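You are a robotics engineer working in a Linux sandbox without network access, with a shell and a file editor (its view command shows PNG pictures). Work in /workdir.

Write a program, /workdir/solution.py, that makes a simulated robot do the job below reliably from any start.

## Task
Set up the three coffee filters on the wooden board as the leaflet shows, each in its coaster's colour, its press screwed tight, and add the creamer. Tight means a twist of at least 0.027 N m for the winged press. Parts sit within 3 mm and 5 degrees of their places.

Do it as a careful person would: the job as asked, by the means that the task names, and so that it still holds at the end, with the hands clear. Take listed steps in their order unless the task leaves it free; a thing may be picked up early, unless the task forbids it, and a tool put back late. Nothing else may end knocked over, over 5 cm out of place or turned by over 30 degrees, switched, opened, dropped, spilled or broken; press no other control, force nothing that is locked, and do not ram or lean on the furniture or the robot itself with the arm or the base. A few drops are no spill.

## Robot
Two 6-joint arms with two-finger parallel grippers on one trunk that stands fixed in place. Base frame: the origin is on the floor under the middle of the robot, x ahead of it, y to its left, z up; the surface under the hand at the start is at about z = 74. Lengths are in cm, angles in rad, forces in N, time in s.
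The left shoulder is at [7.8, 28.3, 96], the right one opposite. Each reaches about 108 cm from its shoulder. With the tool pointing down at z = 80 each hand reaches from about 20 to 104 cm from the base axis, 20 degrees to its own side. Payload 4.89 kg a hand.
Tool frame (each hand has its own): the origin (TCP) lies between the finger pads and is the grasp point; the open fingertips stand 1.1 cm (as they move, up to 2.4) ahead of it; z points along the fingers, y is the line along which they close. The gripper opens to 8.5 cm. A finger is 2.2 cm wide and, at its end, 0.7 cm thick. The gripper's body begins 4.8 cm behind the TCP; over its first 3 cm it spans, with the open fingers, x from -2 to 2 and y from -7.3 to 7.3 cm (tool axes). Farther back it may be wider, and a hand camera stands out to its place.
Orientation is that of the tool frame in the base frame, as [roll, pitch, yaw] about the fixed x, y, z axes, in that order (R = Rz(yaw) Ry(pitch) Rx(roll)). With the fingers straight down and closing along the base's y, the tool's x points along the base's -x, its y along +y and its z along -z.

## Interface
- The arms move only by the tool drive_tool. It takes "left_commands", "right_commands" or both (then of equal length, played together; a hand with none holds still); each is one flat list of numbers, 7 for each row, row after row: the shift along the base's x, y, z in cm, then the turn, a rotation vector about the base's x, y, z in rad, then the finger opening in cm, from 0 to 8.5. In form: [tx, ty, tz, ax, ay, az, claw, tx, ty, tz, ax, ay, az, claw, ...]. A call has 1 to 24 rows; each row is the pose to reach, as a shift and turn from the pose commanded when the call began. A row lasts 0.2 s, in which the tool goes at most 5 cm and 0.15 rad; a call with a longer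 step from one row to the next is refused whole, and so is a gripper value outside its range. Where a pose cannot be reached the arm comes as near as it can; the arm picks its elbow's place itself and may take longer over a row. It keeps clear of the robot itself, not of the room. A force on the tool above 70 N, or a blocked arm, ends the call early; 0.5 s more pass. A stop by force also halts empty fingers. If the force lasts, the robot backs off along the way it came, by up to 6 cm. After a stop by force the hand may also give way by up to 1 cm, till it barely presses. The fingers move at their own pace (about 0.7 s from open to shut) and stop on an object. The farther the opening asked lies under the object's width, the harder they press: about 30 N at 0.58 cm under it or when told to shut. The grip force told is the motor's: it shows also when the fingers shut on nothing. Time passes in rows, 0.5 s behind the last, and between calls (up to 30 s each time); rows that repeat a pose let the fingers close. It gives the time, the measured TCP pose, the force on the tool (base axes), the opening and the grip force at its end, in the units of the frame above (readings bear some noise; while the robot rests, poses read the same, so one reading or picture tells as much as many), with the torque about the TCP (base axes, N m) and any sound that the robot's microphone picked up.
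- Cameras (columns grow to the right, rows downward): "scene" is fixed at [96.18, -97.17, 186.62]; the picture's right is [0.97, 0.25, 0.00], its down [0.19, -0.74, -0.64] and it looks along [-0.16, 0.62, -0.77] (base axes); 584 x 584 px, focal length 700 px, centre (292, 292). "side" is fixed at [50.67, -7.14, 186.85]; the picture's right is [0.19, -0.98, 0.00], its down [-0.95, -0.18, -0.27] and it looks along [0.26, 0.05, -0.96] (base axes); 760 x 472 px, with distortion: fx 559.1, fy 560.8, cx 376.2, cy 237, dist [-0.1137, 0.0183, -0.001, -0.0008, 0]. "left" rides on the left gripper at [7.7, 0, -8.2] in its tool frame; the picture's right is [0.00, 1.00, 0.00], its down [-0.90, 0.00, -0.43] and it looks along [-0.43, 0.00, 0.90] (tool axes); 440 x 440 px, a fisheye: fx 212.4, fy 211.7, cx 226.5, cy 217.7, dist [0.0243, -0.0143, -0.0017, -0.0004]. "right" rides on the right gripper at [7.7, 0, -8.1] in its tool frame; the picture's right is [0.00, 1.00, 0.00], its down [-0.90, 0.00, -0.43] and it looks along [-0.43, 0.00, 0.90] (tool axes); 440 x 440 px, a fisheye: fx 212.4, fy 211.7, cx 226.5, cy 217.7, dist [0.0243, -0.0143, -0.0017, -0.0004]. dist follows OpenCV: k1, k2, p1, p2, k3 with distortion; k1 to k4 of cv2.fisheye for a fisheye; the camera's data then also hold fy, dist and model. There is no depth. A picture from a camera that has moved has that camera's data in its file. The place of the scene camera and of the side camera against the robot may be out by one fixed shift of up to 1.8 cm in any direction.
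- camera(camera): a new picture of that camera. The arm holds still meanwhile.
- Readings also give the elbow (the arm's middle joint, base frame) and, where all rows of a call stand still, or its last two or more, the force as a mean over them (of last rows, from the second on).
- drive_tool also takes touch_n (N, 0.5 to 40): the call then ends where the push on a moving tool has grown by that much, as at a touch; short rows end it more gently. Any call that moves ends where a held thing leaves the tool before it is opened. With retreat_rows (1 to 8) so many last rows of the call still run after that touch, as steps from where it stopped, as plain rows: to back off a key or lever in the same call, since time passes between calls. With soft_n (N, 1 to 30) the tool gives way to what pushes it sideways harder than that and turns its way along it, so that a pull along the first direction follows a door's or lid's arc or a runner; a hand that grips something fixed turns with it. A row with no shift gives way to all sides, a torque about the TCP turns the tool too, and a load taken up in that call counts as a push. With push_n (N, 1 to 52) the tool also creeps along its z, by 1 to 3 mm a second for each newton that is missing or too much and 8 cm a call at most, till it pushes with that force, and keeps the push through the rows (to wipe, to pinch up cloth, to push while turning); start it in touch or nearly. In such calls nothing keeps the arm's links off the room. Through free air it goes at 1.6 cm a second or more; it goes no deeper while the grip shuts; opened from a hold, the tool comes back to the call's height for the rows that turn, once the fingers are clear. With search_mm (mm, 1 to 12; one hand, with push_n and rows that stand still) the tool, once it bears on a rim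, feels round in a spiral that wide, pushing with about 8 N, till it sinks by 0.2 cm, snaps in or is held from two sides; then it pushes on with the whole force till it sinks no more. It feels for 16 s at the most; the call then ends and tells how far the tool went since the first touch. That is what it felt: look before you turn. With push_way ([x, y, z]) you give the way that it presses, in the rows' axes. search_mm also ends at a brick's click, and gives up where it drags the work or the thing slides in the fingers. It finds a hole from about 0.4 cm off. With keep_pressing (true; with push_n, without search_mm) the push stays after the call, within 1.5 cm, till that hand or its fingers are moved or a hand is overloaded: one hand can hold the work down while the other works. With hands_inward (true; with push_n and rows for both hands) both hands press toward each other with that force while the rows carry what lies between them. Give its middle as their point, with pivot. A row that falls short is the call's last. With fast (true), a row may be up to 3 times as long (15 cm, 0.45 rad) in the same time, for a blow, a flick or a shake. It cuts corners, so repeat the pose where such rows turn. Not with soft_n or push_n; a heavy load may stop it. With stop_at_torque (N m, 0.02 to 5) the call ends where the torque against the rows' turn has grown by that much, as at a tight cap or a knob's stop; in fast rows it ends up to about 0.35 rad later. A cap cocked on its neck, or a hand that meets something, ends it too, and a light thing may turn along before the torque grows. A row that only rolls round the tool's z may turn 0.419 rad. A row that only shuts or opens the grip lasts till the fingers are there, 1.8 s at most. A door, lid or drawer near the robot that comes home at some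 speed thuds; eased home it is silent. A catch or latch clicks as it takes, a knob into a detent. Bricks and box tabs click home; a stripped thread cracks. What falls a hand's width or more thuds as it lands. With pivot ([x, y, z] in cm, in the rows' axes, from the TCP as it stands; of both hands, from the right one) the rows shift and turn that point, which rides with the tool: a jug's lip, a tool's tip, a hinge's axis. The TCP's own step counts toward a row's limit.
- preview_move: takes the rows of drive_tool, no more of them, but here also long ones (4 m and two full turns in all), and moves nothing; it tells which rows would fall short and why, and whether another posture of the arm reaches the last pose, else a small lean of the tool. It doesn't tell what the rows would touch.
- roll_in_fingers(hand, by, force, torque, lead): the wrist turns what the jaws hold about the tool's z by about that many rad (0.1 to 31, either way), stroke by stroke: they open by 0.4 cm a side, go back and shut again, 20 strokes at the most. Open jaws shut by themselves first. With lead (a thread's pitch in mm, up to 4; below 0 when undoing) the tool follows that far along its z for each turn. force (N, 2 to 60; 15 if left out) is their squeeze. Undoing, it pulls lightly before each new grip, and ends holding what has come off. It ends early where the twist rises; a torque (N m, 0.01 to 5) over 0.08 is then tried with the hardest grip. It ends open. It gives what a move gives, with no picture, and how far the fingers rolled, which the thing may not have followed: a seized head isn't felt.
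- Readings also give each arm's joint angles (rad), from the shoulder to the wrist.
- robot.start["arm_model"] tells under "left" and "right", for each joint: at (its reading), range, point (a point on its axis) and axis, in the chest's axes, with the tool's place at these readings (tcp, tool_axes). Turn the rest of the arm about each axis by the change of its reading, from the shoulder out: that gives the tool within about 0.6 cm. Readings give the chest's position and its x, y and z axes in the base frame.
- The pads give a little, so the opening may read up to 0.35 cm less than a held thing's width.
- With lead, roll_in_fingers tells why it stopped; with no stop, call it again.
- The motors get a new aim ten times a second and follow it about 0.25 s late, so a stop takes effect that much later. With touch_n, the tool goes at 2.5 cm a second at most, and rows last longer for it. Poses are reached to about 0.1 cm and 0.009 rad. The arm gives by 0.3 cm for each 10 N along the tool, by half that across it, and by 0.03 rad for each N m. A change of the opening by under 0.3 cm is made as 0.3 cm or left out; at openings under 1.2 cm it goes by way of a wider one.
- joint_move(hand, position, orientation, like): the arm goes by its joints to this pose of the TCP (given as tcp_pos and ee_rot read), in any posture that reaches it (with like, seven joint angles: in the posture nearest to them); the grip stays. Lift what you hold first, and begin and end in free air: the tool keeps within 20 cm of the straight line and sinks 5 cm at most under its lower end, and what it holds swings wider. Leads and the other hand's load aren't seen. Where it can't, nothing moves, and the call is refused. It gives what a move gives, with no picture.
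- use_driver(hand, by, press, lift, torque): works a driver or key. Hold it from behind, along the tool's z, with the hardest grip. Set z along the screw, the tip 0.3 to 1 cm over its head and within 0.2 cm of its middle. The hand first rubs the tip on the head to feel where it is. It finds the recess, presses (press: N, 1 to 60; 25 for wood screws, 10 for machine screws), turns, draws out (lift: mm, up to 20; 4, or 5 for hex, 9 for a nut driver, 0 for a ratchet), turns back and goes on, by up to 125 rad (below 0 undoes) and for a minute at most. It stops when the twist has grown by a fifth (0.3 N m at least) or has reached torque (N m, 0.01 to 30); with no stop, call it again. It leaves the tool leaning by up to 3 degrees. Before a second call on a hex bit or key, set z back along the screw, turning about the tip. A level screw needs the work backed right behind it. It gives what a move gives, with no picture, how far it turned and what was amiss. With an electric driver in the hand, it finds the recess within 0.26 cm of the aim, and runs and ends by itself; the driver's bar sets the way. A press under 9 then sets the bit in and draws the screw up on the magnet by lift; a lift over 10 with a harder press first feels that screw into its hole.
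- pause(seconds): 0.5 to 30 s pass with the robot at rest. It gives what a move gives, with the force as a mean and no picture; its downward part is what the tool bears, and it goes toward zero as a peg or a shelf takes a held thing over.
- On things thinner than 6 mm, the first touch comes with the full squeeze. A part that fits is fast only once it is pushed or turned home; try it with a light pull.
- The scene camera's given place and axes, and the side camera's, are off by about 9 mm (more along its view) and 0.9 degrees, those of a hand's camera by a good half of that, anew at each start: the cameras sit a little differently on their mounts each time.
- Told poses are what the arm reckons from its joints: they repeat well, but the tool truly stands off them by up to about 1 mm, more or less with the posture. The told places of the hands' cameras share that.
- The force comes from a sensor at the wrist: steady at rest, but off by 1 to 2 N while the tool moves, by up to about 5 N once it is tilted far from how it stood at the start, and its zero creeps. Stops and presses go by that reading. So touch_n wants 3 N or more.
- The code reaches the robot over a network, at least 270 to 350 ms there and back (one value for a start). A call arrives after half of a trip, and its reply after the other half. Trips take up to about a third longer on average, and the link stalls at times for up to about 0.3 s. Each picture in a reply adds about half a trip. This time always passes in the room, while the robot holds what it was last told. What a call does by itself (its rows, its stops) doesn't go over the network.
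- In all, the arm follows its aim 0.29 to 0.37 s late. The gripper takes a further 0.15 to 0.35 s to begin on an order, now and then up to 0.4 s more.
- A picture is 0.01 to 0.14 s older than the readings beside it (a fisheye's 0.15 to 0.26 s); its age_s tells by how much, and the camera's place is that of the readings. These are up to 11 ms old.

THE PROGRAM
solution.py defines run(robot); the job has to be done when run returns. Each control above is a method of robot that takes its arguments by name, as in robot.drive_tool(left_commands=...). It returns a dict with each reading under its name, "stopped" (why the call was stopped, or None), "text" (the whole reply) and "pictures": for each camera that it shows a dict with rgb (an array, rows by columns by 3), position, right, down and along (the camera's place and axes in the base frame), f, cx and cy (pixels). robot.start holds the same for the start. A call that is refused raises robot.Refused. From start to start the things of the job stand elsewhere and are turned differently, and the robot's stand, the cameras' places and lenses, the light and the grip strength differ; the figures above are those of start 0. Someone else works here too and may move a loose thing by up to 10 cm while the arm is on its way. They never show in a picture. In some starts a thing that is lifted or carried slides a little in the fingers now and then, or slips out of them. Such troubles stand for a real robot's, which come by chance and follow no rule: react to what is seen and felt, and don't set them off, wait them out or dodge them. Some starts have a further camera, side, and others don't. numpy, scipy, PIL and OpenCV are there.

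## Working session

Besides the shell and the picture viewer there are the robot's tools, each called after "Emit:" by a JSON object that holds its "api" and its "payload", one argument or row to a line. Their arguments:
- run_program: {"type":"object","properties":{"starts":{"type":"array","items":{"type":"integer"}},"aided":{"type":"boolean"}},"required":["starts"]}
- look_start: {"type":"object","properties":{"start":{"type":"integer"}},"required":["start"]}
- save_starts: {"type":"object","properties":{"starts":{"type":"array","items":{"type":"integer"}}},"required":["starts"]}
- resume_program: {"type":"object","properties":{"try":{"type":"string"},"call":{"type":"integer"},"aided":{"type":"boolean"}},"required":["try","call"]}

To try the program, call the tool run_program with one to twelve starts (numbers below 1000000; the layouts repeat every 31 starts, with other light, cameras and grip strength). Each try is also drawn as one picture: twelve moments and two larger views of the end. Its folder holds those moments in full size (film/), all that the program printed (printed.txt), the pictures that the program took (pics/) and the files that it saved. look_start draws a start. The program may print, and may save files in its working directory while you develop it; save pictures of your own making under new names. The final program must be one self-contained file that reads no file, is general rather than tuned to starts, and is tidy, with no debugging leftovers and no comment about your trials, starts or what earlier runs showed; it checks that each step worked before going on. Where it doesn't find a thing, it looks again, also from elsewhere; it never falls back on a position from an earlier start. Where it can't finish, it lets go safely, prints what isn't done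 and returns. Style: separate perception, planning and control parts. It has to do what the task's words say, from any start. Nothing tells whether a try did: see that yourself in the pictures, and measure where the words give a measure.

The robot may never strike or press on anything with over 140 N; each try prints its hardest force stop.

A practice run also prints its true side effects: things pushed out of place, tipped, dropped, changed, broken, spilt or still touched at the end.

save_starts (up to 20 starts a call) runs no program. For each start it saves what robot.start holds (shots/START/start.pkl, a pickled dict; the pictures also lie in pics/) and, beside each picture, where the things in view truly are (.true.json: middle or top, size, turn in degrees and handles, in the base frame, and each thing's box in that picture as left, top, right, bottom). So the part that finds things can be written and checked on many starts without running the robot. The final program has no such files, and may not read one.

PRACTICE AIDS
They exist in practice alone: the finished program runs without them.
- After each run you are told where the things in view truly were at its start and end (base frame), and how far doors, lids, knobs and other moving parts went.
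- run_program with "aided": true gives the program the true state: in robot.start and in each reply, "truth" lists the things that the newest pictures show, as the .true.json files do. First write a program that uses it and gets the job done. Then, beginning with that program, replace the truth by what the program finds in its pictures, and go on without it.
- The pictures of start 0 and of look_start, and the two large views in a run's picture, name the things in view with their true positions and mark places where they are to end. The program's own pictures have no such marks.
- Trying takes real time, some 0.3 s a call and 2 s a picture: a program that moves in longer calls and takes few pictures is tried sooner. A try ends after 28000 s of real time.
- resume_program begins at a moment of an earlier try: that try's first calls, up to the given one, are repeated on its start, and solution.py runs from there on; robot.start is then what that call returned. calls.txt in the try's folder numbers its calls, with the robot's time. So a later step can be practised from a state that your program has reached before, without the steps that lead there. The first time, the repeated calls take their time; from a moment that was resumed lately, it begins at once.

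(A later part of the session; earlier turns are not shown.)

```bash
cd /workdir && cat src/s1_perception.py
```

```text
from s0_model import *  # build: drop

# ============================================================================
# Perception
# ============================================================================

BALL = unit(np.array([way for way in itertools.product((-1.0, 0.0, 1.0), repeat=3) if any(way)])) * 1.05
FIELD = 57 * DEG
SURE = 0.42     # the share of an outline that must meet edges to prove that the thing is there


def ramp(values, low, high):
    return np.clip((values - low) / (high - low), 0, 1)


def sample(image, pixels):
    """The image at pixel positions of any shape (..., 2); zero outside it."""
    grid = pixels.reshape(-1, pixels.shape[-2], 2).astype(np.float32)
    return cv2.remap(image, grid[..., 0], grid[..., 1], cv2.INTER_LINEAR).reshape(pixels.shape[:-1] + image.shape[2:])


class Picture:
    """A hand camera's picture, with what in it is robot, what is table, and the colour of each pixel."""

    def __init__(self, data, robot_pieces, mount, world):
        self.focal, self.centre = np.array([data["f"], data["fy"]]), np.array([data["cx"], data["cy"]])
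        self.distortion = np.append(np.asarray(data["dist"])[::-1], 1.0)
        self.told = shift(*data["position"])
        self.told[:3, :3] = np.column_stack([data["right"], data["down"], data["along"]])
        self.rgb, self.shape = data["rgb"], data["rgb"].shape[:2]
        self.robot = [(centres[:, None] + radius * BALL).reshape(-1, 3) for centres, radius in robot_pieces]
        self.interpret(mount, world)

    def interpret(self, mount, world):
        """Reads the picture with what is now known of the camera's mount and of the table."""
        self.frame = self.told @ mount
        self.back, self.eye = inverse(self.frame), self.frame[:3, 3]
        offsets = (np.dstack(np.meshgrid(*map(np.arange, self.shape[::-1]))) - self.centre) / self.focal
        angles = np.linspace(0, 1.6, 400)
        angle = np.interp(np.linalg.norm(offsets, axis=-1), angles * np.polyval(self.distortion, angles ** 2), angles)
        rays = np.dstack([unit(offsets) * np.sin(angle)[..., None], np.cos(angle)]) @ self.frame[:3, :3].T
        ground = self.eye + rays * ((TABLE - self.eye[2]) / np.minimum(rays[..., 2], -1e-3))[..., None]
        self.clear = (angle < FIELD) & ~self.silhouette(self.robot, 3)
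        if world.board is None:
            self.board = np.zeros(self.shape, bool)
            self.table = self.clear & (np.abs(ground[..., 0] - 72) < 25) & (np.abs(ground[..., 1]) < 45)
        else:
            local = carry(inverse(world.board), ground)[..., :2]
            low, high = np.transpose(TABLE_SPAN)
            self.table = self.clear & ((local > low + 0.8) & (local < high - 0.8)).all(-1)
            self.board = self.clear & self.silhouette(world.board_clouds(), 2)
            self.table &= ~self.board & ~self.silhouette(world.leaflet_clouds(), 2)
        self.read_colours()

    def lens(self, points):
        """Pixels of points given in the camera's frame."""
        angle = np.arctan2(np.linalg.norm(points[..., :2], axis=-1), points[..., 2])
        radius = angle * np.polyval(self.distortion, np.minimum(angle, 1.2) ** 2)
        return unit(points[..., :2]) * radius[..., None] * self.focal + self.centre

    def project(self, points):
        return self.lens(points @ self.back[:3, :3].T + self.back[:3, 3])

    def silhouette(self, clouds, grown=0):
        """The pixels that convex clouds of points cover, grown by so many pixels."""
        mask = np.zeros(self.shape, np.uint8)
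        for cloud in clouds:
            local = carry(self.back, cloud)
            local = local[unit(local)[:, 2] > np.cos(85 * DEG)]
            if len(local) > 2:
                cv2.fillConvexPoly(mask, cv2.convexHull(np.round(self.lens(local) * 16).astype(np.int32)), 1, shift=4)
        return cv2.dilate(mask, np.ones((2 * grown + 1,) * 2)) > 0

    def covered(self, parts, grown=0):
        return self.silhouette([carry(part.frame, solid.corners) for part in parts for solid in part.kind.solids], grown)

    def read_colours(self):
        """Sorts pixels by how their hue differs from the table's, which takes out light and colour cast."""
        rgb = self.rgb.astype(np.float32) + 3
        smooth = np.log(cv2.GaussianBlur(rgb, (0, 0), 0.9))
        logs = np.dstack([smooth[..., 0] - smooth[..., 1], smooth[..., 2] - smooth[..., 1], smooth.mean(-1)])
        wood = np.median(logs[self.table if self.table.sum() > 500 else self.clear], axis=0)
        self.image = cv2.GaussianBlur(rgb, (0, 0), 0.6) / np.float32(np.exp(wood[2]))
        self.hues = logs - wood
        red, blue = self.hues[..., 0], self.hues[..., 1]
        self.tints = {"red": ramp(red, 0.2, 0.4) * ramp(blue, -0.55, -0.3),
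                      "gold": ramp(-blue, 0.22, 0.4),
                      "blue": ramp(blue - red, 0.7, 1.0)}
        self.tints["grey"] = ramp(blue - red, 0.06, 0.16) * (1 - self.tints["blue"])
        self.tints["grey"] *= np.where(self.board, ramp(self.hues[..., 2], -0.4, -0.15), 1)
        self.wood = np.clip(1 - sum(self.tints.values()), 0, 1)

    def sharpness(self, point):
        """Pixels per square cm of a level surface at the point; zero where the view is poor."""
        way = self.eye - point
        distance = np.linalg.norm(way)
        if way[2] < 0.35 * distance or not sample(self.clear.view(np.uint8), self.project(point + 2 * BALL)).any():
            return 0.0
        return self.focal.prod() * way[2] / distance ** 3


# A shape to be seen in a picture: its frame is in the camera's, and below the floor it is hidden.
Outline = namedtuple("Outline", "picture usable kind frame floor", defaults=[-1.0])
Fit = namedtuple("Fit", "values support count")


def fit_edges(place, start, spread, reaches):
    """Moves outlines onto the edges in pictures.

    place(values) lists the outlines. spread: how far each value is expected to lie from its
    start. reaches: how far, in cm, each round looks for an edge. The support is the share of
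    the outlines that met one.
    """
    values, prior = np.array(start, float), np.diag(1 / np.array(spread, float) ** 2)
    for reach in reaches:
        varied = [place(values + step) for step in 1e-4 * np.eye(len(values))]
        slopes, offsets, weights = [np.zeros((0, len(values)))], [np.zeros(0)], [np.zeros(0)]
        for index, (picture, usable, kind, frame, floor) in enumerate(place(values)):
            points, tangents = kind.outline(inverse(frame)[:3, 3])
            pixels = picture.lens(carry(frame, points))
            seen = (sample(usable.view(np.uint8), pixels) > 0) & (points[:, 2] > floor)
            if not seen.any():
                continue
            points, tangents, pixels = points[seen], tangents[seen], pixels[seen]
            normals = unit(picture.lens(carry(frame, points + 0.01 * tangents)) - pixels)[:, ::-1] * [-1, 1]
            scale = picture.focal[0] / np.linalg.norm(frame[:3, 3])
            offset, weight = nearest_edges(picture.image, pixels, normals, max(0.9, reach * scale))
            slopes.append(np.column_stack([((picture.lens(carry(other[index].frame, points)) - pixels) * normals).sum(1)
                                           for other in varied]) / 1e-4)
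            offsets.append(offset)
            weights.append(weight)
        slope, offset, weight = map(np.concatenate, (slopes, offsets, weights))
        values += np.linalg.solve(slope.T @ (slope * weight[:, None]) + prior,
                                  slope.T @ (weight * offset) - prior @ (values - start))
    return Fit(values, weight.mean() if len(weight) else 0.0, len(weight))


def nearest_edges(image, pixels, normals, reach):
    """Offsets along the normals to the best edge nearby, and how much to trust each."""
    steps = np.arange(-3 * reach - 1, 3 * reach + 1.01, 0.25)
    profiles = sample(image, pixels[:, None] + steps[:, None] * normals[:, None])
    change = np.linalg.norm(profiles[:, 6:] - profiles[:, :-6], axis=2)
    peaks = change[:, 1:-1] * ((change[:, 1:-1] >= change[:, 2:]) & (change[:, 1:-1] > change[:, :-2]))
    steps = steps[4:-4]
    scores = peaks ** 2 / (peaks ** 2 + 0.12 ** 2) * np.exp(-(steps / reach) ** 2 / 2)
    return steps[scores.argmax(1)], scores.max(1)


def find_coasters(picture):
    """The board's frame and the colours of its three large coasters in their order, or None."""
    cell = 0.25
    xs, ys = np.arange(50, 100, cell), np.arange(-45, 45, cell)
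    pixels = picture.project(np.dstack([*np.meshgrid(xs, ys, indexing="ij"),
                                        np.full((len(xs), len(ys)), TABLE + BOARD_HEIGHT + COASTER_HEIGHT)]))
    radius = np.hypot(*np.meshgrid(*[np.arange(-20, 21) * cell] * 2))
    ring, hole, round_it = (radius > 2.5) & (radius < 3.3), radius < 1.5, (radius > 4.2) & (radius < 5)
    template = ring / ring.sum() - hole / hole.sum() - round_it / round_it.sum()
    scores = {colour: cv2.dilate(cv2.filter2D(sample(picture.tints[colour] * picture.clear, pixels), -1, template),
                                 np.ones((3, 3))) for colour in COLOURS}
    best = (0.35, None)
    for angle, order in itertools.product(np.arange(-12, 13, 2) * DEG, itertools.permutations(COLOURS)):
        along = np.array([-np.sin(angle), np.cos(angle)]) / cell
        row = [np.roll(scores[colour], np.round(-place * along).astype(int), (0, 1))
               for colour, place in zip(order, COASTER_PLACES)]
        total = (np.min(row, axis=0) + np.mean(row, axis=0)) / 2
        i, j = np.unravel_index(total.argmax(), total.shape)
        if total[i, j] > best[0]:
            best = (total[i, j], (shift(xs[i], ys[j], TABLE) @ turn(Z * angle), order))
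    return best[1]


def calibrate(pictures, board):
    """The true mounts of the hand cameras and the board's frame, from views of the coasters."""
    sides = list(pictures)
    coasters = [(COASTER, y) for y in COASTER_PLACES] + [(SMALL_COASTER, CREAMER_PLACE)]

    def unpack(values):
        return (board @ shift(*values[:2]) @ turn(Z * values[2]),
                {side: nudge(values[3 + 6 * i:]) for i, side in enumerate(sides)})

    def place(values):
        frame, mounts = unpack(values)
        seen = [(picture, inverse(picture.told @ mounts[side]) @ frame) for side in sides for picture in pictures[side]]
        return [Outline(picture, picture.clear, kind, local @ shift(0, y, BOARD_HEIGHT))
                for picture, local in seen for kind, y in coasters]

    spread = [1.0, 1.0, 0.05] + ([0.4] * 3 + [0.008] * 3) * len(sides)
    fit = fit_edges(place, np.zeros(len(spread)), spread, (1.0, 1.0, 0.8, 0.8, 0.6, 0.6, 0.35, 0.35, 0.2, 0.15, 0.1, 0.1))
    return (*unpack(fit.values), fit.support)


def find_leaflet(pictures, board):
    """The frame under the middle of the leaflet's lower edge: paper just inside its border, wood just outside."""
    def border(inset):
        half = LEAFLET_WIDTH / 2 - inset
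        flat = ([(y, inset) for y in np.linspace(-18, 18, 13)]
                + [(y, up) for y in (-half, half) for up in np.linspace(2, 14, 6)])
        return np.array([(up * np.sin(LEAFLET_LEAN), y, LEAFLET_FOOT + up * np.cos(LEAFLET_LEAN)) for y, up in flat])

    frame = board @ shift(x=25)
    for step, count in ((2.5, 4), (1.0, 3), (0.4, 3)):
        steps = np.arange(-count, count + 1) * step
        frames = np.array([frame @ shift(x, y) @ turn(Z * angle * 1.5 * DEG)
                           for x, y, angle in itertools.product(steps, repeat=3)])
        score = sum(sign * sample((2 * picture.wood - 1) * picture.table,
                                  picture.project(carry(frames, border(-sign * step)))).sum(1)
                    for picture in pictures for sign in (-1, 1))
        frame = frames[score.argmax()]
    return frame


Sighting = namedtuple("Sighting", "gain quality kind frame")
CELL = 0.2


def evidence(picture, colour, others):
    """Per pixel: 1 where it has the colour, -1 where it is bare table, 0 where it tells nothing."""
    return (picture.tints[colour] - picture.wood) * (picture.table & ~picture.covered(others, 2))


def evidence_anywhere(picture, colour, others):
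    """The same, also on the board and in front of things of another colour."""
    alike = [other for other in others if other.colour == colour or (colour == "grey" and other.kind in RESTS)]
    values = picture.tints[colour] - picture.wood * ~picture.covered(others, 2)
    return values * ((picture.table | picture.board) & ~picture.covered(alike, 2))


def best_views(pictures, point, count):
    ranked = sorted(((picture.sharpness(point), index) for index, picture in enumerate(pictures)), reverse=True)
    return [index for sharpness, index in ranked[:count] if sharpness > 0]


def template(kind, frame, eye, half):
    """The silhouette that the eye sees on the level z = 0, in cells: 1 where it shows the thing's colour.

    A polished press mirrors the table in the faces that throw the view downwards; they are 2.
    """
    def cells(points):
        flat = eye + (points - eye) * eye[2] / np.maximum(eye[2] - points[..., 2:], 2.0)
        return np.round((flat[..., :2] / CELL + half) * 16).astype(np.int32)

    layers = np.zeros((2 * half + 1, 2 * half + 1), np.uint8)
    for solid in kind.solids if (eye - frame[:3, 3]) @ frame[:3, 2] > 0 else kind.solids[::-1]:
        cv2.fillConvexPoly(layers, cv2.convexHull(cells(carry(frame, solid.corners))), 1 + (kind is PRESS), shift=4)
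        if kind is PRESS:
            facets = solid.facets @ frame[:3, :3].T + frame[:3, 3]
            normals = unit(np.cross(facets[:, 2] - facets[:, 0], facets[:, 3] - facets[:, 1]))
            sight = unit(eye - frame[:3, 3])
            facing = normals @ sight
            gleaming = (facing > 0) & (2 * facing * normals[:, 2] - sight[2] > 0.05)
            cv2.fillPoly(layers, list(cells(facets[gleaming])), 1, shift=4)
    return layers


def match_silhouettes(pictures, maps, kind, rests, spot, reach=3.0):
    """For each way the kind may rest near the spot: where its silhouettes fit the evidence best."""
    corners = carry(rests[0], kind.corners)
    level = corners[:, 2].mean()
    centre, span = np.append(spot, TABLE + level), int(reach / CELL)
    gains, areas = np.zeros((2, len(rests), 2 * span + 1, 2 * span + 1))
    for index in best_views(pictures, centre, 4):
        picture, eye = pictures[index], pictures[index].eye - centre
        stretch = np.abs(corners[:, 2] - level).max() * (np.hypot(*eye[:2]) + 4) / max(eye[2] - level, 2.0)
        half = int(min(np.hypot(*corners[:, :2].T).max() + stretch + 0.5, 12) / CELL)
        steps = np.arange(-half - span, half + span + 1) * CELL
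        patch = sample(maps[index], picture.project(centre + np.dstack(np.meshgrid(steps, steps, [0.0]))))
        mirrored = np.maximum(0.6 * patch, 0.06 * patch)
        weight = picture.sharpness(centre) * CELL ** 2
        for number, rest in enumerate(rests):
            layers = template(kind, shift(z=-level) @ rest, eye, half)
            for layer, values in ((1, patch), (2, mirrored))[:1 + (kind is PRESS)]:
                shape = (layers == layer).astype(np.float32)
                gains[number] += weight * cv2.matchTemplate(values, shape, cv2.TM_CCORR)
                areas[number] += weight * cv2.matchTemplate(np.abs(values), shape, cv2.TM_CCORR)
    found = []
    for rest, gain, area in zip(rests, gains, areas):
        peak = np.unravel_index(gain.argmax(), gain.shape)
        top = np.argwhere(gain >= gain[peak] - 0.03 * abs(gain[peak]))
        middle = top[np.abs(top - peak).max(1) <= 3].mean(0)[::-1]
        frame = shift(*(spot + (middle - span) * CELL), TABLE) @ rest
        found.append(Sighting(gain[peak], gain[peak] / (area[peak] + 20), kind, frame))
    return found


def coloured_spots(pictures, maps, board, levels):
    """Places on the table over which, at one of the levels, the views agree that there is something of the colour."""
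    cell, share = 0.5, 0.0
    xs, ys = np.meshgrid(*(np.arange(*span, cell) for span in TABLE_SPAN), indexing="ij")
    for level in levels:
        points = carry(board, np.dstack([xs, ys, np.full(xs.shape, level)]))
        total, weights = 0.0, 2.0
        for picture, values in zip(pictures, maps):
            way = picture.eye - points
            sharpness = picture.focal.prod() * np.maximum(way[..., 2], 0) / np.linalg.norm(way, axis=-1) ** 3
            values = sample(values, picture.project(points)) * sharpness
            total, weights = total + np.maximum(values, 0), weights + np.abs(values)
        possible = (level < 5) | (np.abs(xs) < BOARD_SPAN[0][1])
        share = np.maximum(share, cv2.GaussianBlur(ramp(total / weights, 0.3, 0.7) * possible, (0, 0), 1.2 / cell))
    peaks = np.argwhere((share >= cv2.dilate(share, np.ones((9, 9)))) & (share > 0.05))
    spots = []
    for peak in sorted(map(tuple, peaks), key=lambda peak: -share[peak]):
        if all(np.linalg.norm(points[peak][:2] - spot) > 2.5 for spot in spots):
            spots.append(points[peak][:2])
    return spots[:8]


def in_front(picture, part, others):
    """The usable pixels for a part: no robot, and none of the parts that stand nearer to the camera."""
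    distance = np.linalg.norm(part.middle - picture.eye)
    return picture.clear & ~picture.covered(
        [other for other in others if other is not part and np.linalg.norm(other.middle - picture.eye) < distance], 2)


def fit_loose(pictures, part, others, free=False):
    """Refines where a loose part stands or lies: on the table or, if free, at any height and tilt."""
    views = [(picture, in_front(picture, part, others)) for picture in pictures]
    spot = shift(*part.middle)
    rest = inverse(spot) @ part.frame

    def frame(values):
        return spot @ nudge(values) @ rest

    turning = 0.2 if part.kind is PRESS or part.lying else 1e-4
    spread = (0.5, 0.5, 0.4, 0.1, 0.1, turning) if free else (0.5, 0.5, 1e-4, 1e-5, 1e-5, turning)
    reaches = (0.5, 0.4, 0.3, 0.25) * free + (0.2, 0.15, 0.12, 0.08, 0.05)
    fit = fit_edges(lambda values: [Outline(picture, usable, part.kind, picture.back @ frame(values))
                                    for picture, usable in views], np.zeros(6), spread, reaches)
    return frame(fit.values), fit


def turned_to_knobs(pictures, cup):
    """The cup's frame, turned about its axis to where its dark knobs stand out from what is beside them."""
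    frames = np.array([cup.frame @ turn(Z * angle) for angle in np.arange(0, 360, 2) * DEG])
    points = carry(frames, np.array(list(itertools.product((2.85, 3.1, 3.35), (-0.2, 0, 0.2), (3.5, 3.8)))))
    back, tally = inverse(cup.frame), np.zeros((2, len(frames)))
    for picture in pictures:
        pixels = picture.project(points)
        hidden = CUP.solids[0].hides(carry(back, points).reshape(-1, 3), carry(back, picture.eye[None])[0])
        seen = ~hidden.reshape(len(frames), -1) * sample(picture.clear.view(np.uint8), pixels)
        hues = sample(picture.hues, pixels)
        strange = np.hypot(hues[..., 0] + 0.15, hues[..., 1] - 0.2) + 0.7 * hues[..., 2]
        beside = np.minimum(np.roll(strange, 9, 0), np.roll(strange, -9, 0))
        likeness = np.clip(beside - strange, -0.1, 0.6) - 0.5 * np.clip(strange, 0, 1)
        tally += [(likeness * seen).mean(1), seen.mean(1)]
    score, count = sum(np.roll(tally, step + half, 1) for step in range(-2, 3) for half in (0, 90))
    lowest = points[..., 2].min(1)
    return frames[np.where(np.minimum(lowest, np.roll(lowest, 90)) > TABLE, score / (count + 1.5), -np.inf).argmax()]


def settle_on(pictures, sightings, colour, others, free=False):
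    """Of rival sightings at one place, the part whose outline meets the most edges, and the share that does."""
    rivals = []
    for sighting in sorted(sightings, key=lambda sighting: -sighting.gain):
        alike = any(rival.kind is sighting.kind and rival.frame[:3, 2] @ sighting.frame[:3, 2] > 0.9
                    and abs(rival.frame[:3, 0] @ sighting.frame[:3, 0]) > 0.8
                    and abs(rival.frame[2, 3] - sighting.frame[2, 3]) < 1.0 for rival in rivals)
        if not rivals or (not alike and sighting.gain > 0.55 * rivals[0].gain and len(rivals) < (14 if free else 8)):
            rivals.append(sighting)
    best, best_support, best_score = None, 0.0, -np.inf
    for rival in rivals:
        part = Part(rival.kind, colour, rival.frame)
        views = [pictures[index] for index in best_views(pictures, part.middle, 3)]
        if len(views) < 1 + free:
            continue
        if part.kind is CUP:
            part.frame = turned_to_knobs(views, part)
        part.frame, fit = fit_loose(views, part, others, free)
        score = fit.support + 0.3 * rival.gain / rivals[0].gain
        if fit.support > 0.25 and score > best_score:
            best, best_support, best_score = part, fit.support, score
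            best.note = (round(rival.gain), round(rival.quality, 2), round(fit.support, 2), free)  # build: drop
    return best, best_support


def find_parts(pictures, world, wanted, fallen=False):
    """Those of the wanted (kind, colour) that the pictures show, beside the parts already known.

    fallen: whether they may lie anyhow, also on the board and on other things.
    The presses come last: they are faint, and would be seen in any other grey thing.
    """
    found, wanted = [], list(wanted)
    for colour, presses in [(colour, False) for colour in (*COLOURS, "grey")] + [("grey", True)]:
        while kinds := [kind for kind in RESTS if (kind, colour) in wanted and (kind is PRESS) == presses]:
            part = find_one(pictures, world, world.parts + found, kinds, colour, fallen)
            if part is None:
                break
            found.append(part)
            wanted.remove((part.kind, colour))
    return found


def find_one(pictures, world, known, kinds, colour, fallen):
    """The clearest part of that colour, and of one of the kinds, that is not yet known; or None."""
    rings = [world.ring(tint) for tint in (*COLOURS, "grey")]
    maps = [evidence_anywhere(picture, colour, known + rings) if fallen else evidence(picture, colour, known)
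            for picture in pictures]

    def sightings_at(spot, groups):
        seen = [sighting for kind in kinds for rests in groups(kind)
                for sighting in match_silhouettes(pictures, maps, kind, rests, spot)]
        least = max(25, 0.5 * max(sighting.gain for sighting in seen))
        return [sighting for sighting in seen if sighting.quality > (0.35 if sighting.kind is PRESS else 0.45)
                and sighting.gain > least and not any(overlap(sighting, part) for part in known)]

    spots = coloured_spots(pictures, maps, world.board, (1.4, 4, 7, 10, 13, 16) if fallen else (1.4,))
    places = [(spot, sightings_at(spot, lambda kind: RESTS[kind] + FALLEN[kind] * fallen)) for spot in spots]
    places.sort(key=lambda place: -max((sighting.gain for sighting in place[1]), default=0))
    best, best_support = None, 0.0
    for spot, sightings in places:
        part, support = settle_on(pictures, sightings, colour, known)
        if support > best_support:
            best, best_support = part, support
        if best_support > (0.55 if fallen else 0):
            return best
    for spot in spots[:3] if fallen else ():
        sightings = sightings_at(spot, lambda kind: [rests for floor in world.floors(spot)
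                                                     for rests in odd_rests(kind, floor)])
        part, support = settle_on(pictures, sightings, colour, known, free=True)
        if support - 0.1 > max(best_support, 0.25):
            best, best_support = part, support - 0.1
    return best


def overlap(sighting, part):
    gap = (sighting.frame @ shift(z=sighting.kind.height / 2))[:3, 3] - part.middle
    return (np.linalg.norm(gap[:2]) < 0.75 * (sighting.kind.radius + part.kind.radius)
            and abs(gap[2]) < (sighting.kind.height + part.kind.height) / 2 - 1.0)


def is_gone(picture, part, others):
    """Whether the picture clearly shows bare table, and no outline, where the part was."""
    if picture.sharpness(part.middle) < 25:
        return False
    values = evidence(picture, part.colour, [other for other in others if other is not part])
    shown = np.abs(values[picture.covered([part])]).sum() / picture.sharpness(part.middle)
    sighting = match_silhouettes([picture], [values], part.kind, [rest_of(part)], part.middle[:2], 0.6)[0]
    return (shown > 2.0 * part.kind.radius ** 2 and sighting.quality < 0.25
            and fit_loose([picture], part, others)[1].support < 0.28)


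def find_again(picture, part, others):
    """The frame of a loose part that is still about where it was, or None."""
    others = [other for other in others if other is not part]
    frame, fit = fit_loose([picture], part, others)
    if fit.support < SURE and part.on_table and picture.sharpness(part.middle):
        rests = all_round(rest_of(part), range(-30, 31, 6) if part.lying or part.kind is PRESS else [0])
        best = max(match_silhouettes([picture], [evidence(picture, part.colour, others)], part.kind, rests,
                                     part.middle[:2]), key=lambda sighting: sighting.gain)
        if best.quality < 0.35:
            return None
        frame, fit = max((frame, fit), fit_loose([picture], Part(part.kind, part.colour, best.frame), others),
                         key=lambda entry: entry[1].support)
    return frame if fit.support > 0.28 else None


def fit_pose(views, kind, frame, axes, spread, starts=(np.zeros(6),), floor=-1.0, lead=0.04,
             reaches=(0.2, 0.15, 0.12, 0.08, 0.05, 0.05)):
    """Refines a frame by small shifts and turns along the given axes, from the best of several starts.

    views: pictures with their usable pixels. The first start is the expected one, and is kept unless
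    another has more support by the lead.
    """
    def moved(values):
        return axes @ nudge(values) @ inverse(axes) @ frame

    def place(values):
        return [Outline(picture, usable, kind, picture.back @ moved(values), floor) for picture, usable in views]

    fits = [fit_edges(place, start, spread, reaches) for start in starts]
    fit = max(fits, key=lambda fit: fit.support + lead * (fit is fits[0]))
    return moved(fit.values), fit


def fit_in_hand(picture, tool, part, others):
    """The frame of the held part, which may have slid or swung between the pads; None if too little of it shows."""
    depths = np.append(np.arange(0, part.kind.sag, 0.35), -0.35)
    slides = [np.append(-depth * tool[2, :3], np.zeros(3)) for depth in depths]
    swings = [np.array([0, 0, 0, 0, angle * DEG, 0]) for angle in (-16, -8, 8, 16)]
    frame, fit = fit_pose([(picture, in_front(picture, part, others))], part.kind, part.frame, tool,
                          (0.08, 0.05, 0.08, 0.002, 0.012, 0.002), slides + swings, lead=0.08)
    return frame if fit.support > 0.35 and fit.count > 45 else None


def fit_on_stack(pictures, part, others, loose=False):
    """The frame of a part on its coaster or stack; if loose, it may also sit high or askew."""
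    spread = (0.3, 0.3, 0.25, 0.04, 0.04, 1e-4) if loose else (0.3, 0.3, 0.05, 1e-4, 1e-4, 1e-4)
    starts = [np.zeros(6)] + [np.append(step, np.zeros(3)) for step in circle(0.3, 0, 4)]
    if loose:
        starts += [np.array([0, 0, 0.4, *(0.14 * way[:2]), 0]) for way in circle(1, 0, 4)] + [0.9 * np.eye(6)[2]]
    floor = part.kind.sink - 0.05 if part.kind in (GLASS, CREAMER, PLATE, CUP) else -1.0
    return fit_pose([(picture, in_front(picture, part, others)) for picture in pictures], part.kind, part.frame,
                    shift(*part.frame[:3, 3]), spread, starts, floor)


def shows_colour(pictures, part, others):
    """Whether the part's silhouette is filled with its colour."""
    if part.colour == "grey":
        return True
    tints = [picture.tints[part.colour][picture.covered([part]) & in_front(picture, part, others)]
             for picture in pictures]
    return np.concatenate(tints + [[0.0]]).mean() > 0.7


def fit_knobs(picture, cup, others):
    """The frame of a cup on its stack, with the heading that its knobs now have."""
    frame = fit_on_stack([picture], cup, others)[0]
    frame = turned_to_knobs([picture], Part(CUP, cup.colour, shift(*(frame - cup.frame)[:2, 3]) @ cup.frame))
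    return fit_pose([(picture, in_front(picture, cup, others))], CUP, frame, shift(*frame[:3, 3]),
                    (0.1, 0.1, 1e-4, 1e-5, 1e-5, 0.1), floor=CUP.sink, reaches=(0.15, 0.1, 0.08, 0.05, 0.05))[0]


def fit_in_cup(pictures, press, cup):
    """The frame of a press that stands in a cup, with its wing at any heading."""
    opening = carry(cup.frame, circle(2.2, CUP.height, 20))
    above = carry(press.frame, np.vstack([circle(1.3, z, 12) for z in (3.6, 5.6)]))
    views = [(picture, picture.clear & picture.silhouette([opening, above])) for picture in pictures]
    starts = [np.array([0, 0, TABLE + level - press.frame[2, 3], 0, 0, angle * DEG])
              for level in (THREAD_START, THREAD_END, PRESS.seat) for angle in range(0, 180, 15)]
    return fit_pose(views, PRESS, press.frame, shift(*press.frame[:3, 3]), (0.1, 0.1, 0.2, 0.02, 0.02, 0.2), starts,
                    reaches=(0.15, 0.1, 0.08, 0.05))


def sits_right(kind, offset):
    """Whether a part that stands so far off its seat is home; a press may be anywhere on its thread."""
    lowest = THREAD_END - PRESS.seat if kind is PRESS else 0.0
    return (np.linalg.norm(offset[:2, 3]) < 0.55 and lowest - 0.4 < offset[2, 3] < 0.35
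            and tilt_of(offset) < 4.5 * DEG)
```

```bash
cd /workdir && cat src/s3_control.py; cat tmp/inject.py; cat tmp/edit.py; cat dev/t_find.py; cat dev/t_why.py
```

```text
from s2_planning import *  # build: drop

# ============================================================================
# Control
# ============================================================================

ROW_SHIFT, ROW_TURN, MOST_ROWS = 4.5, 0.13, 23


class Slipped(Trouble):
    """The fingers no longer hold the part."""


class Rig:
    """The robot's hands and hand cameras, with a check after every move."""

    def __init__(self, robot):
        self.robot, self.state = robot, robot.start
        self.opening = {side: min(8.5, self.width(side)) for side in SIDES}
        self.held = dict.fromkeys(SIDES)

    def frame(self, side):
        frame = shift(*self.state[f"{side}_tcp_pos"])
        frame[:3, :3] = Rotation.from_euler("xyz", self.state[f"{side}_ee_rot"]).as_matrix()
        return frame

    def width(self, side):
        return self.state[f"{side}_grip_width"]

    def force(self, side):
        return np.array(self.state[f"{side}_force"])

    def twist(self, side):  # debug
        return self.state[f"{side}_torque"][2]  # debug

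    def photograph(self, side):
        return self.robot.camera(camera=side)["pictures"][side]

    def drive(self, side, frames, **options):
        """One call through the tool frames. Tells whether it ended at a touch, twist or search asked for."""
        start = self.frame(side)
        frames = np.array(frames)
        rows = np.column_stack([frames[:, :3, 3] - start[:3, 3],
                                Rotation.from_matrix(frames[:, :3, :3] @ start[:3, :3].T).as_rotvec(),
                                np.full(len(frames), self.opening[side])])
        try:
            self.state = self.robot.drive_tool(**{f"{side}_commands": rows.ravel().tolist()}, **options)
        except self.robot.Refused as refusal:
            raise Trouble(f"a move was refused: {refusal}") from refusal
        stopped = self.state["stopped"] or ""
        if self.held[side] is not None and ("left the tool" in stopped or not self.holds(side, self.held[side])):
            self.held[side] = None
            raise Slipped("it slipped out of the fingers")
        if stopped and "asked" not in stopped and "search_mm" not in options:
            raise Trouble(stopped)
        return bool(stopped)

    def holds(self, side, width):
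        """Whether the fingers press on something about that thick, short of the opening asked."""
        return self.state[f"{side}_grip_force"] > 8 and self.width(side) > self.opening[side] + min(0.25, width / 4)

    def follow(self, side, poses, pace=1.0):
        """Goes through the poses in free air, easing in and out of each leg."""
        calls = [[]]
        for a, b in zip(poses, poses[1:]):
            steps = max(np.linalg.norm(b[:3] - a[:3]) / ROW_SHIFT, np.linalg.norm(b[3:] - a[3:]) / ROW_TURN) / pace
            if steps < 0.01:
                continue
            legs = np.linspace(a, b, int(steps / (MOST_ROWS - 4)) + 2)
            count = int(steps / (len(legs) - 1)) + 3
            speeds = np.minimum(np.minimum(np.arange(count), np.arange(count)[::-1]) * 0.4 + 0.35, 1)
            while speeds.max() / speeds.sum() * steps / (len(legs) - 1) > 1:
                speeds = np.insert(speeds, count // 2, 1.0)
            for first, last in zip(legs, legs[1:]):
                if len(calls[-1]) + len(speeds) > MOST_ROWS:
                    calls.append([])
                calls[-1] += list(first + np.cumsum(speeds)[:, None] / speeds.sum() * (last - first))
        for rows in filter(None, calls):
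            self.drive(side, tool_frames(np.array(rows + rows[-1:])))
            error = inverse(tool_frames(rows[-1])[0]) @ self.frame(side)
            if np.linalg.norm(error[:3, 3]) > 0.8 or Rotation.from_matrix(error[:3, :3]).magnitude() > 4 * DEG:
                raise Trouble("the arm fell short of a pose")

    def shift_to(self, side, goal, pace=0.6):
        """A straight move in free air."""
        self.follow(side, ARMS[side].poses(np.array([self.frame(side), goal])), pace)

    def feel_to(self, side, goal, step=0.45, touch=4.0):
        """A slow straight move that ends at a touch. Tells whether it did."""
        a, b = ARMS[side].poses(np.array([self.frame(side), goal]))
        rows = densify(np.array([a, b]), step, 0.03)[1:]
        for first in range(0, len(rows), MOST_ROWS):
            if self.drive(side, tool_frames(rows[first:first + MOST_ROWS]), touch_n=touch):
                return True
        return False

    def feel_for_hole(self, side):
        """Circles with a light push downwards until what the hand holds sinks in."""
        self.drive(side, [self.frame(side)], push_n=4, search_mm=3, push_way=[0, 0, -1])

    def open_to(self, side, opening):
        self.held[side] = None
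        if abs(opening - self.opening[side]) > 0.01:
            self.opening[side] = opening
            self.drive(side, [self.frame(side)])

    def close_on(self, side, width):
        """Shuts the fingers on something that thick, or raises."""
        self.open_to(side, max(0.0, width - 0.8))
        if not self.holds(side, width) or abs(self.width(side) - width) > 0.5:
            found = self.width(side)
            self.open_to(side, opening_for(max(width, found)))
            raise Trouble(f"the fingers shut to {found:.1f} cm, not to {width:.1f} cm")
        self.held[side] = width

    def spin(self, side, angle, rise=0.0, step=0.36, **options):
        """Turns the upright tool about its axis, after a rise if one is given. Tells whether it was stopped."""
        start = shift(z=rise) @ self.frame(side)
        turns = [start @ turn(-Z * share) for share in np.linspace(0, angle, int(abs(angle) / step) + 2)[1:]]
        return self.drive(side, [start] * (3 if rise else 0) + turns + turns[-1:], **options)


class Winder:
    """Turns an upright wing clockwise, and takes hold of it anew when the wrist runs out of travel."""

    OPENING, RISE = 1.8, 2.8
    GIVE = 0.05     # cm that the arm yields to each newton of push

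    def __init__(self, rig, side, point, span, wing):
        """point: where the TCP holds the wing; span: the headings open to the tool; wing: the wing's heading."""
        self.rig, self.side, self.point = rig, side, point
        self.low, self.high = span
        self.angle = self.high - (self.high - wing) % np.pi
        self.push = 0.0

    def frame(self, rise=0.0):
        return shift(z=rise) @ tool_frame(*self.point, self.angle)

    def take_hold(self):
        self.rig.shift_to(self.side, self.frame(1.7))
        if self.rig.feel_to(self.side, self.frame(), 0.35):
            raise Trouble("the fingers did not get round the wing")
        self.rig.close_on(self.side, PRESS.width)

    def ease_off(self):
        """Takes the push off, which lets the arm, and with it the work, spring back onto the axis."""
        self.rig.drive(self.side, [shift(z=self.GIVE * self.push) @ self.rig.frame(self.side)] * 3)
        self.push = 0.0

    def let_go(self, back=0.0):
        self.rig.open_to(self.side, self.OPENING)
        self.rig.spin(self.side, back, self.RISE)
        self.angle += back

    def make_way(self, amount):
        if self.angle - amount < self.low and self.angle + np.pi <= self.high:
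            self.let_go(np.pi)
            self.take_hold()

    def wind(self, amount, push):
        """Turns the wing while pushing it down."""
        while amount > 0.01:
            self.make_way(amount)
            stroke = min(amount, self.angle - self.low, np.pi)
            self.rig.spin(self.side, -stroke, push_n=push)
            self.angle, self.push, amount = self.angle - stroke, push, amount - stroke

    def meets_twist(self, twist, push):
        """Whether a short, slow turn meets that twist, in N m."""
        rig, amount = self.rig, 12 * DEG
        self.make_way(amount)
        rig.drive(self.side, [rig.frame(self.side)] * 5, push_n=push)
        met = rig.spin(self.side, -amount, step=0.06, push_n=push, stop_at_torque=twist)
        self.angle, self.push = ARMS[self.side].poses(rig.frame(self.side)[None])[0, 3], 0.0 if met else push
        return met
_INJ = dict(rng=None, rows=None, count=0)
_plain_drive, _plain_pick = Rig.drive, Job.pick


def _inj_pick(self, transfer):
    if _INJ["rng"] is None:
        _INJ["rng"] = np.random.default_rng(int(abs(sum(self.rig.robot.start["right_tcp_pos"])) * 100) + 7)
    rng = _INJ["rng"]
    chance = {PRESS: 0.06, GLASS: 0.3, CREAMER: 0.6}.get(transfer.part.kind, 0.3) * (transfer.grip.firm or 0.3)
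    _INJ["rows"] = int(rng.uniform(4, 55)) if rng.uniform() < chance and _INJ["count"] < 5 else None
    _INJ["part"] = transfer.part
    return _plain_pick(self, transfer)


def _inj_drive(self, side, frames, **options):
    if _INJ["rows"] is None or self.held[side] is None or _sys._getframe(1).f_code.co_name != "follow":
        if options.get("touch_n") and self.held[side] is not None:
            _INJ["rows"] = None
        return _plain_drive(self, side, frames, **options)
    if _INJ["rows"] >= len(frames):
        _INJ["rows"] -= len(frames)
        return _plain_drive(self, side, frames, **options)
    n, _INJ["rows"] = _INJ["rows"], None
    _INJ["count"] += 1
    start, frames = self.frame(side), np.array(frames)[:n + 3]
    openings = np.full(len(frames), self.opening[side])
    openings[n:] = self.width(side) + 0.5
    rows = np.column_stack([frames[:, :3, 3] - start[:3, 3],
                            Rotation.from_matrix(frames[:, :3, :3] @ start[:3, :3].T).as_rotvec(), openings])
    _STATE["calls"] += 1
    self.state = self.robot.drive_tool(**{f"{side}_commands": rows.ravel().tolist()})
    self.held[side] = None
    _note("PRINT INJECT", _INJ["part"], "at", self.frame(side)[:3, 3].round(1), "lean", round(ARMS[side].poses(self.frame(side)[None])[0, 4] / DEG))
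    _plain_drive(self, side, [self.frame(side)])
    raise Slipped("it slipped out of the fingers")


Rig.drive, Job.pick = _inj_drive, _inj_pick
def edit(path, *pairs):
    s = open(path).read()
    for old, new in pairs:
        assert s.count(old) == 1, (path, s.count(old), old[:80])
        s = s.replace(old, new)
    open(path, 'w').write(s)
def between(path, start, end, new):
    s = open(path).read()
    assert s.count(start) == 1, (path, s.count(start), start)
    i = s.index(start); j = s.index(end, i + 1) if end else len(s)
    open(path, 'w').write(s[:i] + new + s[j:])
M, P, L, C, J, D = ('/workdir/src/' + n for n in ('s0_model.py', 's1_perception.py', 's2_planning.py', 's3_control.py', 's4_job.py', 's9_debug.py'))
from logs import *
import s1_perception as S, time
_settle,_spots=S.settle_on,S.coloured_spots
def settle(pictures,sightings,colour,others,free=False):
    part,support=_settle(pictures,sightings,colour,others,free)
    print('   settle',len(sightings),'free' if free else '',part and (str(part),part.middle,round(tilt_of(part.frame)/DEG),round(part.bearing/DEG),part.note))
    return part,support
def spots(*a):
    s=_spots(*a); print('  spots',np.array(s).round(0).tolist()); return s
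S.settle_on,S.coloured_spots=settle,spots
if __name__=='__main__':
  for a in sys.argv[1:]:
    run,idx=a.split(':'); L=load(run); R=[L[int(i)] for i in idx.split(',')]
    w=world_of(R[-1]); t=time.time(); print(a,'missing',[(k.name,c) for k,c in w.missing()])
    F=find_parts([pic(r) for r in R],w,w.missing(),fallen=True)
    print(' found',[(str(p),p.middle,round(tilt_of(p.frame)/DEG)) for p in F],round(time.time()-t))
    for t in R[-1]['truth']:
        if not any(t['name'].split()[-1] in p.kind.name and np.linalg.norm(p.middle-t['centre'])<1.5 for p in w.parts): print(' true',t['name'],t['centre'],t['tilt'])
from logs import *
def reasons(pl,side,part,grips):
    """for the reachable grips: the best gap to each class of obstacle"""
    w=pl.world; out=[]
    frames=np.array([g.frame for g in grips]); m=np.minimum(ARMS[side].solve(frames)[0],ARMS[side].solve(backed_off(frames))[0])
    for g,mm in zip(grips,m):
        if mm<0: continue
        c,rad,near,_=body_spheres(side,np.array([g.frame,backed_off(g.frame)]),opening_for(g.width))
        table,board=pl.floor_gaps(c,False)
        gaps={'fixed':(pl.fixed_gaps(c)-rad).min(),'table':(table-rad)[:,~near].min(),'board':(board-rad).min()}
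        for p in w.parts:
            d=(p.distances(c.reshape(-1,3)).reshape(2,-1)-rad)
            gaps[str(p)+('*' if p is part else '')]=min(gaps.get(str(p),99),(d[:,~near] if p is part else d).min())
        k=min(gaps,key=gaps.get); out.append((round(gaps[k],1),k,g.width,(ARMS[side].poses(g.frame[None])[0,3:]/DEG).round().tolist()))
    return len(out),sorted(out,reverse=True)[:4]
def why(w,part,busy='left'):
    pl=Planner(w); grips=grips_for(part); print(part,part.middle,'tilt %.0f bearing %.0f'%(tilt_of(part.frame)/DEG,part.bearing/DEG),len(grips),'grips')
    for side in SIDES if grips else ():
        op=pl.pickings(side,part,grips)
        print(' ',side,'ok',len(op),'reachable',*reasons(pl,side,part,grips))
    t=pl.staging([part],busy); print('  staging',t and (t.side,t.grip.width,round(t.cost,1)))
    return pl,grips
if __name__=='__main__':
  np.set_printoptions(legacy='1.25')
  for a in sys.argv[1:]:
    run,i,name=a.split(':'); r=load(run)[int(i)]; w=world_of(r); print('==',a,'board',w.board[:2,3],'leaflet',w.leaflet[:2,3],round(heading(w.leaflet[:,0])/DEG))
    for p in w.parts:
        if name in str(p) and not p.placed: why(w,p)
```

```bash
cd /workdir && cat dev/logs.py; cat src/s9_debug.py; cat dev/shorts.py; cat dev/t_hist.py; cat build.py
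```

```text
import sys,pickle; sys.path[:0]=['/workdir/src','/workdir/tmp','/workdir/dev']
from s4_job import *
np.set_printoptions(precision=2,suppress=True,linewidth=200)
def load(run):
    out=[]
    with open(f'/workdir/runs/{run}/log.pkl','rb') as f:
        while True:
            try: out.append(pickle.load(f))
            except EOFError: return out
def world_of(r):
    w=World(); w.board=r['board']; w.leaflet=r['leaflet']; w.colours=COLOURS
    K={k.name:k for k in RESTS}
    for n,c,f,pl in r['parts']: w.parts.append(Part(K[n],c,f)); w.parts[-1].placed=pl
    return w
def pic(r,mount=None):
    pieces=[]
    for hand in SIDES:
        frame=r['frames'][hand]; own=hand_pieces(r['widths'][hand])
        pieces+=[(carry(frame,p.centres),p.radius) for p in (own[:-3] if hand==r['side'] else own)]
        pieces+=[(c[None],q+.5) for c,q in zip(ARMS[hand].solve(frame[None])[2][0],Arm.RADII)]
    p=Picture(r['data'],pieces,r['mount'] if mount is None else mount,world_of(r)); p.rec=r; return p
def grid(ims,n,f='/workdir/tmp/a.png'):
    ims=list(ims)+[ims[0]*0]*(-len(ims)%n); cv2.imwrite(f,np.ascontiguousarray(np.vstack([np.hstack(ims[i:i+n]) for i in range(0,len(ims),n)])[:,:,::-1]))
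def bright(rgb): return (255*(rgb/255)**.7).astype(np.uint8)
def outline(im,mask,col):
    cs,_=cv2.findContours(mask.astype(np.uint8),cv2.RETR_LIST,cv2.CHAIN_APPROX_NONE); cv2.drawContours(im,cs,-1,col,1); return im

def draw_part(im,p,part,col=(0,255,0),k=1,o=(0,0)):
    pts,_=part.kind.outline((inverse(part.frame)@p.frame)[:3,3])
    for q in (p.project(carry(part.frame,pts))-o+.5)*k-.5:
        x,y=int(round(q[0])),int(round(q[1]))
        if 0<=x<im.shape[1] and 0<=y<im.shape[0]: im[y,x]=col
    return im
def crop(p,parts,size=300,pad=14,cols=((0,255,0),(255,0,255),(255,255,0))):
    uv=np.vstack([p.project(carry(q.frame,q.kind.corners)) for q in parts]); c=(uv.max(0)+uv.min(0))/2; h=(uv.max(0)-uv.min(0)).max()/2+pad; k=size/2/h; o=c-h
    im=cv2.warpAffine(bright(p.rgb),np.array([[k,0,(.5-o[0])*k-.5],[0,k,(.5-o[1])*k-.5]]),(size,size),flags=cv2.INTER_CUBIC)
    for q,col in zip(parts,cols): draw_part(im,p,q,col,k,o)
    return im
from s4_job import *  # build: drop
import pickle as _pickle, time as _time, sys as _sys, traceback as _tb
_run, _look, _photo, _drive = run, Job.look, Rig.photograph, Rig.drive
_LOG = []
_KIND = {"glass": GLASS, "plate": PLATE, "cup": CUP, "lid": LID, "creamer": CREAMER, "press": PRESS}
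_STATE = dict(calls=0, rig=None)


def _note(*words):
    rig = _STATE["rig"]
    with open("trace.txt", "a") as f:
        print(f"[{_STATE['calls']:4d} {rig.state['time_s'] if rig else 0:7.1f}]", *words, file=f)


def _fault(error):
    if isinstance(error, _Abort):
        raise error
    if not isinstance(error, Trouble):
        print(_tb.format_exc())


class _Abort(BaseException):
    pass


def _where(depth=2):
    names, frame = [], _sys._getframe(depth)
    while frame and len(names) < 4:
        if not frame.f_code.co_name.startswith("_"):
            names.append(frame.f_code.co_name)
        frame = frame.f_back
    return "<".join(names)


def _photograph(self, side):
    reply = self.robot.camera(camera=side)
    _STATE["calls"] += 1
    self.last_truth = reply.get("truth")
    self.last_data = reply["pictures"][side]
    return self.last_data


def _logged_drive(self, side, frames, **options):
    _STATE["rig"] = self
    _STATE["calls"] += 1
    if _STATE["calls"] > 2200:
        raise _Abort("too many calls")
    try:
        return _drive(self, side, frames, **options)
    finally:
        pose = ARMS[side].poses(self.frame(side)[None])[0]
        _note(side[0].upper(), len(frames), options or "", pose[:3].round(2), (pose[3:] / DEG).round(0), "w", self.opening[side].__round__(2), self.width(side),
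              self.state[f"{side}_grip_force"], "F", self.force(side), "Tz", self.twist(side), (self.state["stopped"] or "")[:30],
              [l for l in self.state["text"].splitlines() if any(w in l for w in ("sound", "heard", "thud", "crack", "click", "microphone"))] or "", _where())


def _true_of(part, truth):
    best = None
    for t in truth or []:
        words = t["name"].split()
        if _KIND.get(words[-1]) is part.kind and part.colour in (words[0], "grey"):
            d = np.array(t["centre"]) - part.middle
            if best is None or np.linalg.norm(d) < np.linalg.norm(best[0]):
                best = (d, t)
    return best


def _versus(label, part, truth):
    best = _true_of(part, truth)
    if best:
        _note("   TRUTH", label, part, "true-believed", best[0].round(2), "true", best[1]["centre"], "tilt", best[1]["tilt"], "/", round(tilt_of(part.frame) / DEG, 1),
              "yaw", best[1]["yaw"], "/", round(heading(part.frame[:, 0]) / DEG))


def _logged_look(self, side):
    picture = _look(self, side)
    record = dict(side=side, data=dict(self.rig.last_data), truth=self.rig.last_truth, mount=self.mounts[side],
                  frames={s: self.rig.frame(s) for s in SIDES}, widths={s: self.rig.width(s) for s in SIDES},
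                  board=self.world.board, time=self.rig.state["time_s"], index=len(_LOG), where=_where(), colours=self.world.colours,
                  parts=[(p.kind.name, p.colour, p.frame, p.placed) for p in self.world.parts], leaflet=self.world.leaflet,
                  load=None if self.loads[side] is None else (self.loads[side].part.kind.name, self.loads[side].frame))
    _note("LOOK", len(_LOG), side, _where())
    _LOG.append(None)
    with open("log.pkl", "ab") as f:
        _pickle.dump(record, f)
    return picture


_measure, _regrip, _fit_on_stack, _print = Job.measure_load, Job.regrip, fit_on_stack, print


def _logged_measure(self, side, picture):
    before = self.loads[side].frame
    result = _measure(self, side, picture)
    change = self.loads[side].frame @ inverse(before)
    _note("   LOAD moved", (self.loads[side].frame - before)[:3, 3].round(2), (Rotation.from_matrix(change[:3, :3]).as_rotvec() / DEG).round(1))
    _versus("load", self.loads[side].part, self.rig.last_truth)
    return result


def _logged_regrip(self, picture, part, tool, limit):
    try:
        return _regrip(self, picture, part, tool, limit)
    finally:
        _versus("regrip", part, self.rig.last_truth)


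def fit_on_stack(pictures, part, others, **options):
    frame, fit = _fit_on_stack(pictures, part, others, **options)
    _note("   STACK", len(pictures), part, options, (frame - part.frame)[:3, 3].round(2), "support", round(fit.support, 2))
    _versus("stack", Part(part.kind, part.colour, frame), _STATE["rig"].last_truth)
    return frame, fit


_knobs, _fit_in_cup = Job.knobs, fit_in_cup


def _logged_knobs(self, side, cup):
    result = _knobs(self, side, cup)
    _versus("knobs", cup, self.rig.last_truth)
    _versus("knobs", [s for s in self.stacks.values() if cup in s][0][3], self.rig.last_truth)
    return result


def fit_in_cup(pictures, press, cup):
    frame, fit = _fit_in_cup(pictures, press, cup)
    _note("   INCUP", frame[:3, 3].round(2), "support", round(fit.support, 2), fit.count)
    _versus("incup", Part(PRESS, "grey", frame), _STATE["rig"].last_truth)
    return frame, fit


Job.knobs = _logged_knobs


def print(*words, **options):
    if options or not str(words[0]).startswith(("done:", "SCREW")):
        _print(*words, **options)
    if not options:
        _note("PRINT", *words)


Rig.photograph, Rig.drive, Job.look, Job.measure_load, Job.regrip = _photograph, _logged_drive, _logged_look, _logged_measure, _logged_regrip


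def run(robot):
    np.set_printoptions(suppress=True, linewidth=200)
    try:
        _run(robot)
    except (Exception, _Abort):
        print(_tb.format_exc())
    print("cpu", round(_time.process_time(), 1), "sim", _STATE["rig"].state["time_s"])
import re,sys,glob
from logs import *
K={'glass':GLASS,'creamer':CREAMER,'plate':PLATE,'cup':CUP,'press':PRESS,'lid':LID}
res={}
for f in sorted(glob.glob('/workdir/runs/%s_*/trace.txt'%sys.argv[1])):
    kind=None; hover=None
    for l in open(f):
        m=re.search(r'TRUTH load (?:\w+ )?(?:drip )?(glass|creamer|plate|cup|press|lid) true-believed \[(.*?)\]',l)
        if m: kind=m.group(1); err=[float(v) for v in m.group(2).split()]
        z=re.search(r'\[ *([-\d.]+) +([-\d.]+) +([-\d.]+) *\] \[',l[14:])
        if 'go<bring<set_up' in l: hover=float(z.group(3))
        if 'stopped in' in l and 'bring<set_up' in l and kind:
            k=K[kind]; res.setdefault(kind,[]).append(float(z.group(3))-(hover-k.sink-k.sag-0.6)+err[2])
for k,v in res.items(): print(k,np.sort(v))
from logs import *
# history of believed and true poses of the parts whose names contain a word
np.set_printoptions(legacy='1.25',precision=1)
run,word=sys.argv[1:3]; lo,hi=(int(v) for v in sys.argv[3:5]) if len(sys.argv)>3 else (0,9999)
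K={k.name:k for k in RESTS}; last=None; lastT=None
for r in load(run)[lo:hi]:
    if r['load'] and all(w in r['load'][0]+' red gold blue' for w in word.split()): continue
    B=[(tuple((f@shift(z=K[n].height/2))[:3,3].round(1).tolist()),round(tilt_of(f)/DEG),'P'*pl) for n,c,f,pl in r['parts'] if all(w in c+' '+n for w in word.split())]
    T=[(tuple(t['centre']),t['tilt']) for t in r['truth'] or [] if all(w in t['name'] for w in word.split())]
    def differs(a,b): return b is None or len(a)!=len(b) or any(min(np.linalg.norm(np.subtract(x[0],y[0]))+abs(x[1]-y[1])/10 for y in b)>.5 for x in a)
    db,dt=differs(B,last),bool(T) and differs(T,lastT)
    if db or dt: print(r['index'],round(r['time']),r['side'][0],r['where'].replace('look_at<','').replace('circle_round<','')[:22],B if db else '','T' if dt else '',T if dt else '')
    if db: last=B
    if dt: lastT=T
import sys,glob,re
files=sorted(glob.glob('/workdir/src/s[0-8]*.py'))+([] if 'final' in sys.argv else ['/workdir/src/s9_debug.py'])+[a for a in sys.argv[1:] if a.endswith('.py')]
parts=[''.join(l for l in open(f) if '# build: drop' not in l and not ('final' in sys.argv and '# debug' in l)).strip('\n') for f in files]
open('/workdir/solution.py','w').write('\n\n\n'.join(parts)+'\n')
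print(sum(p.count('\n') for p in parts),'lines')
```

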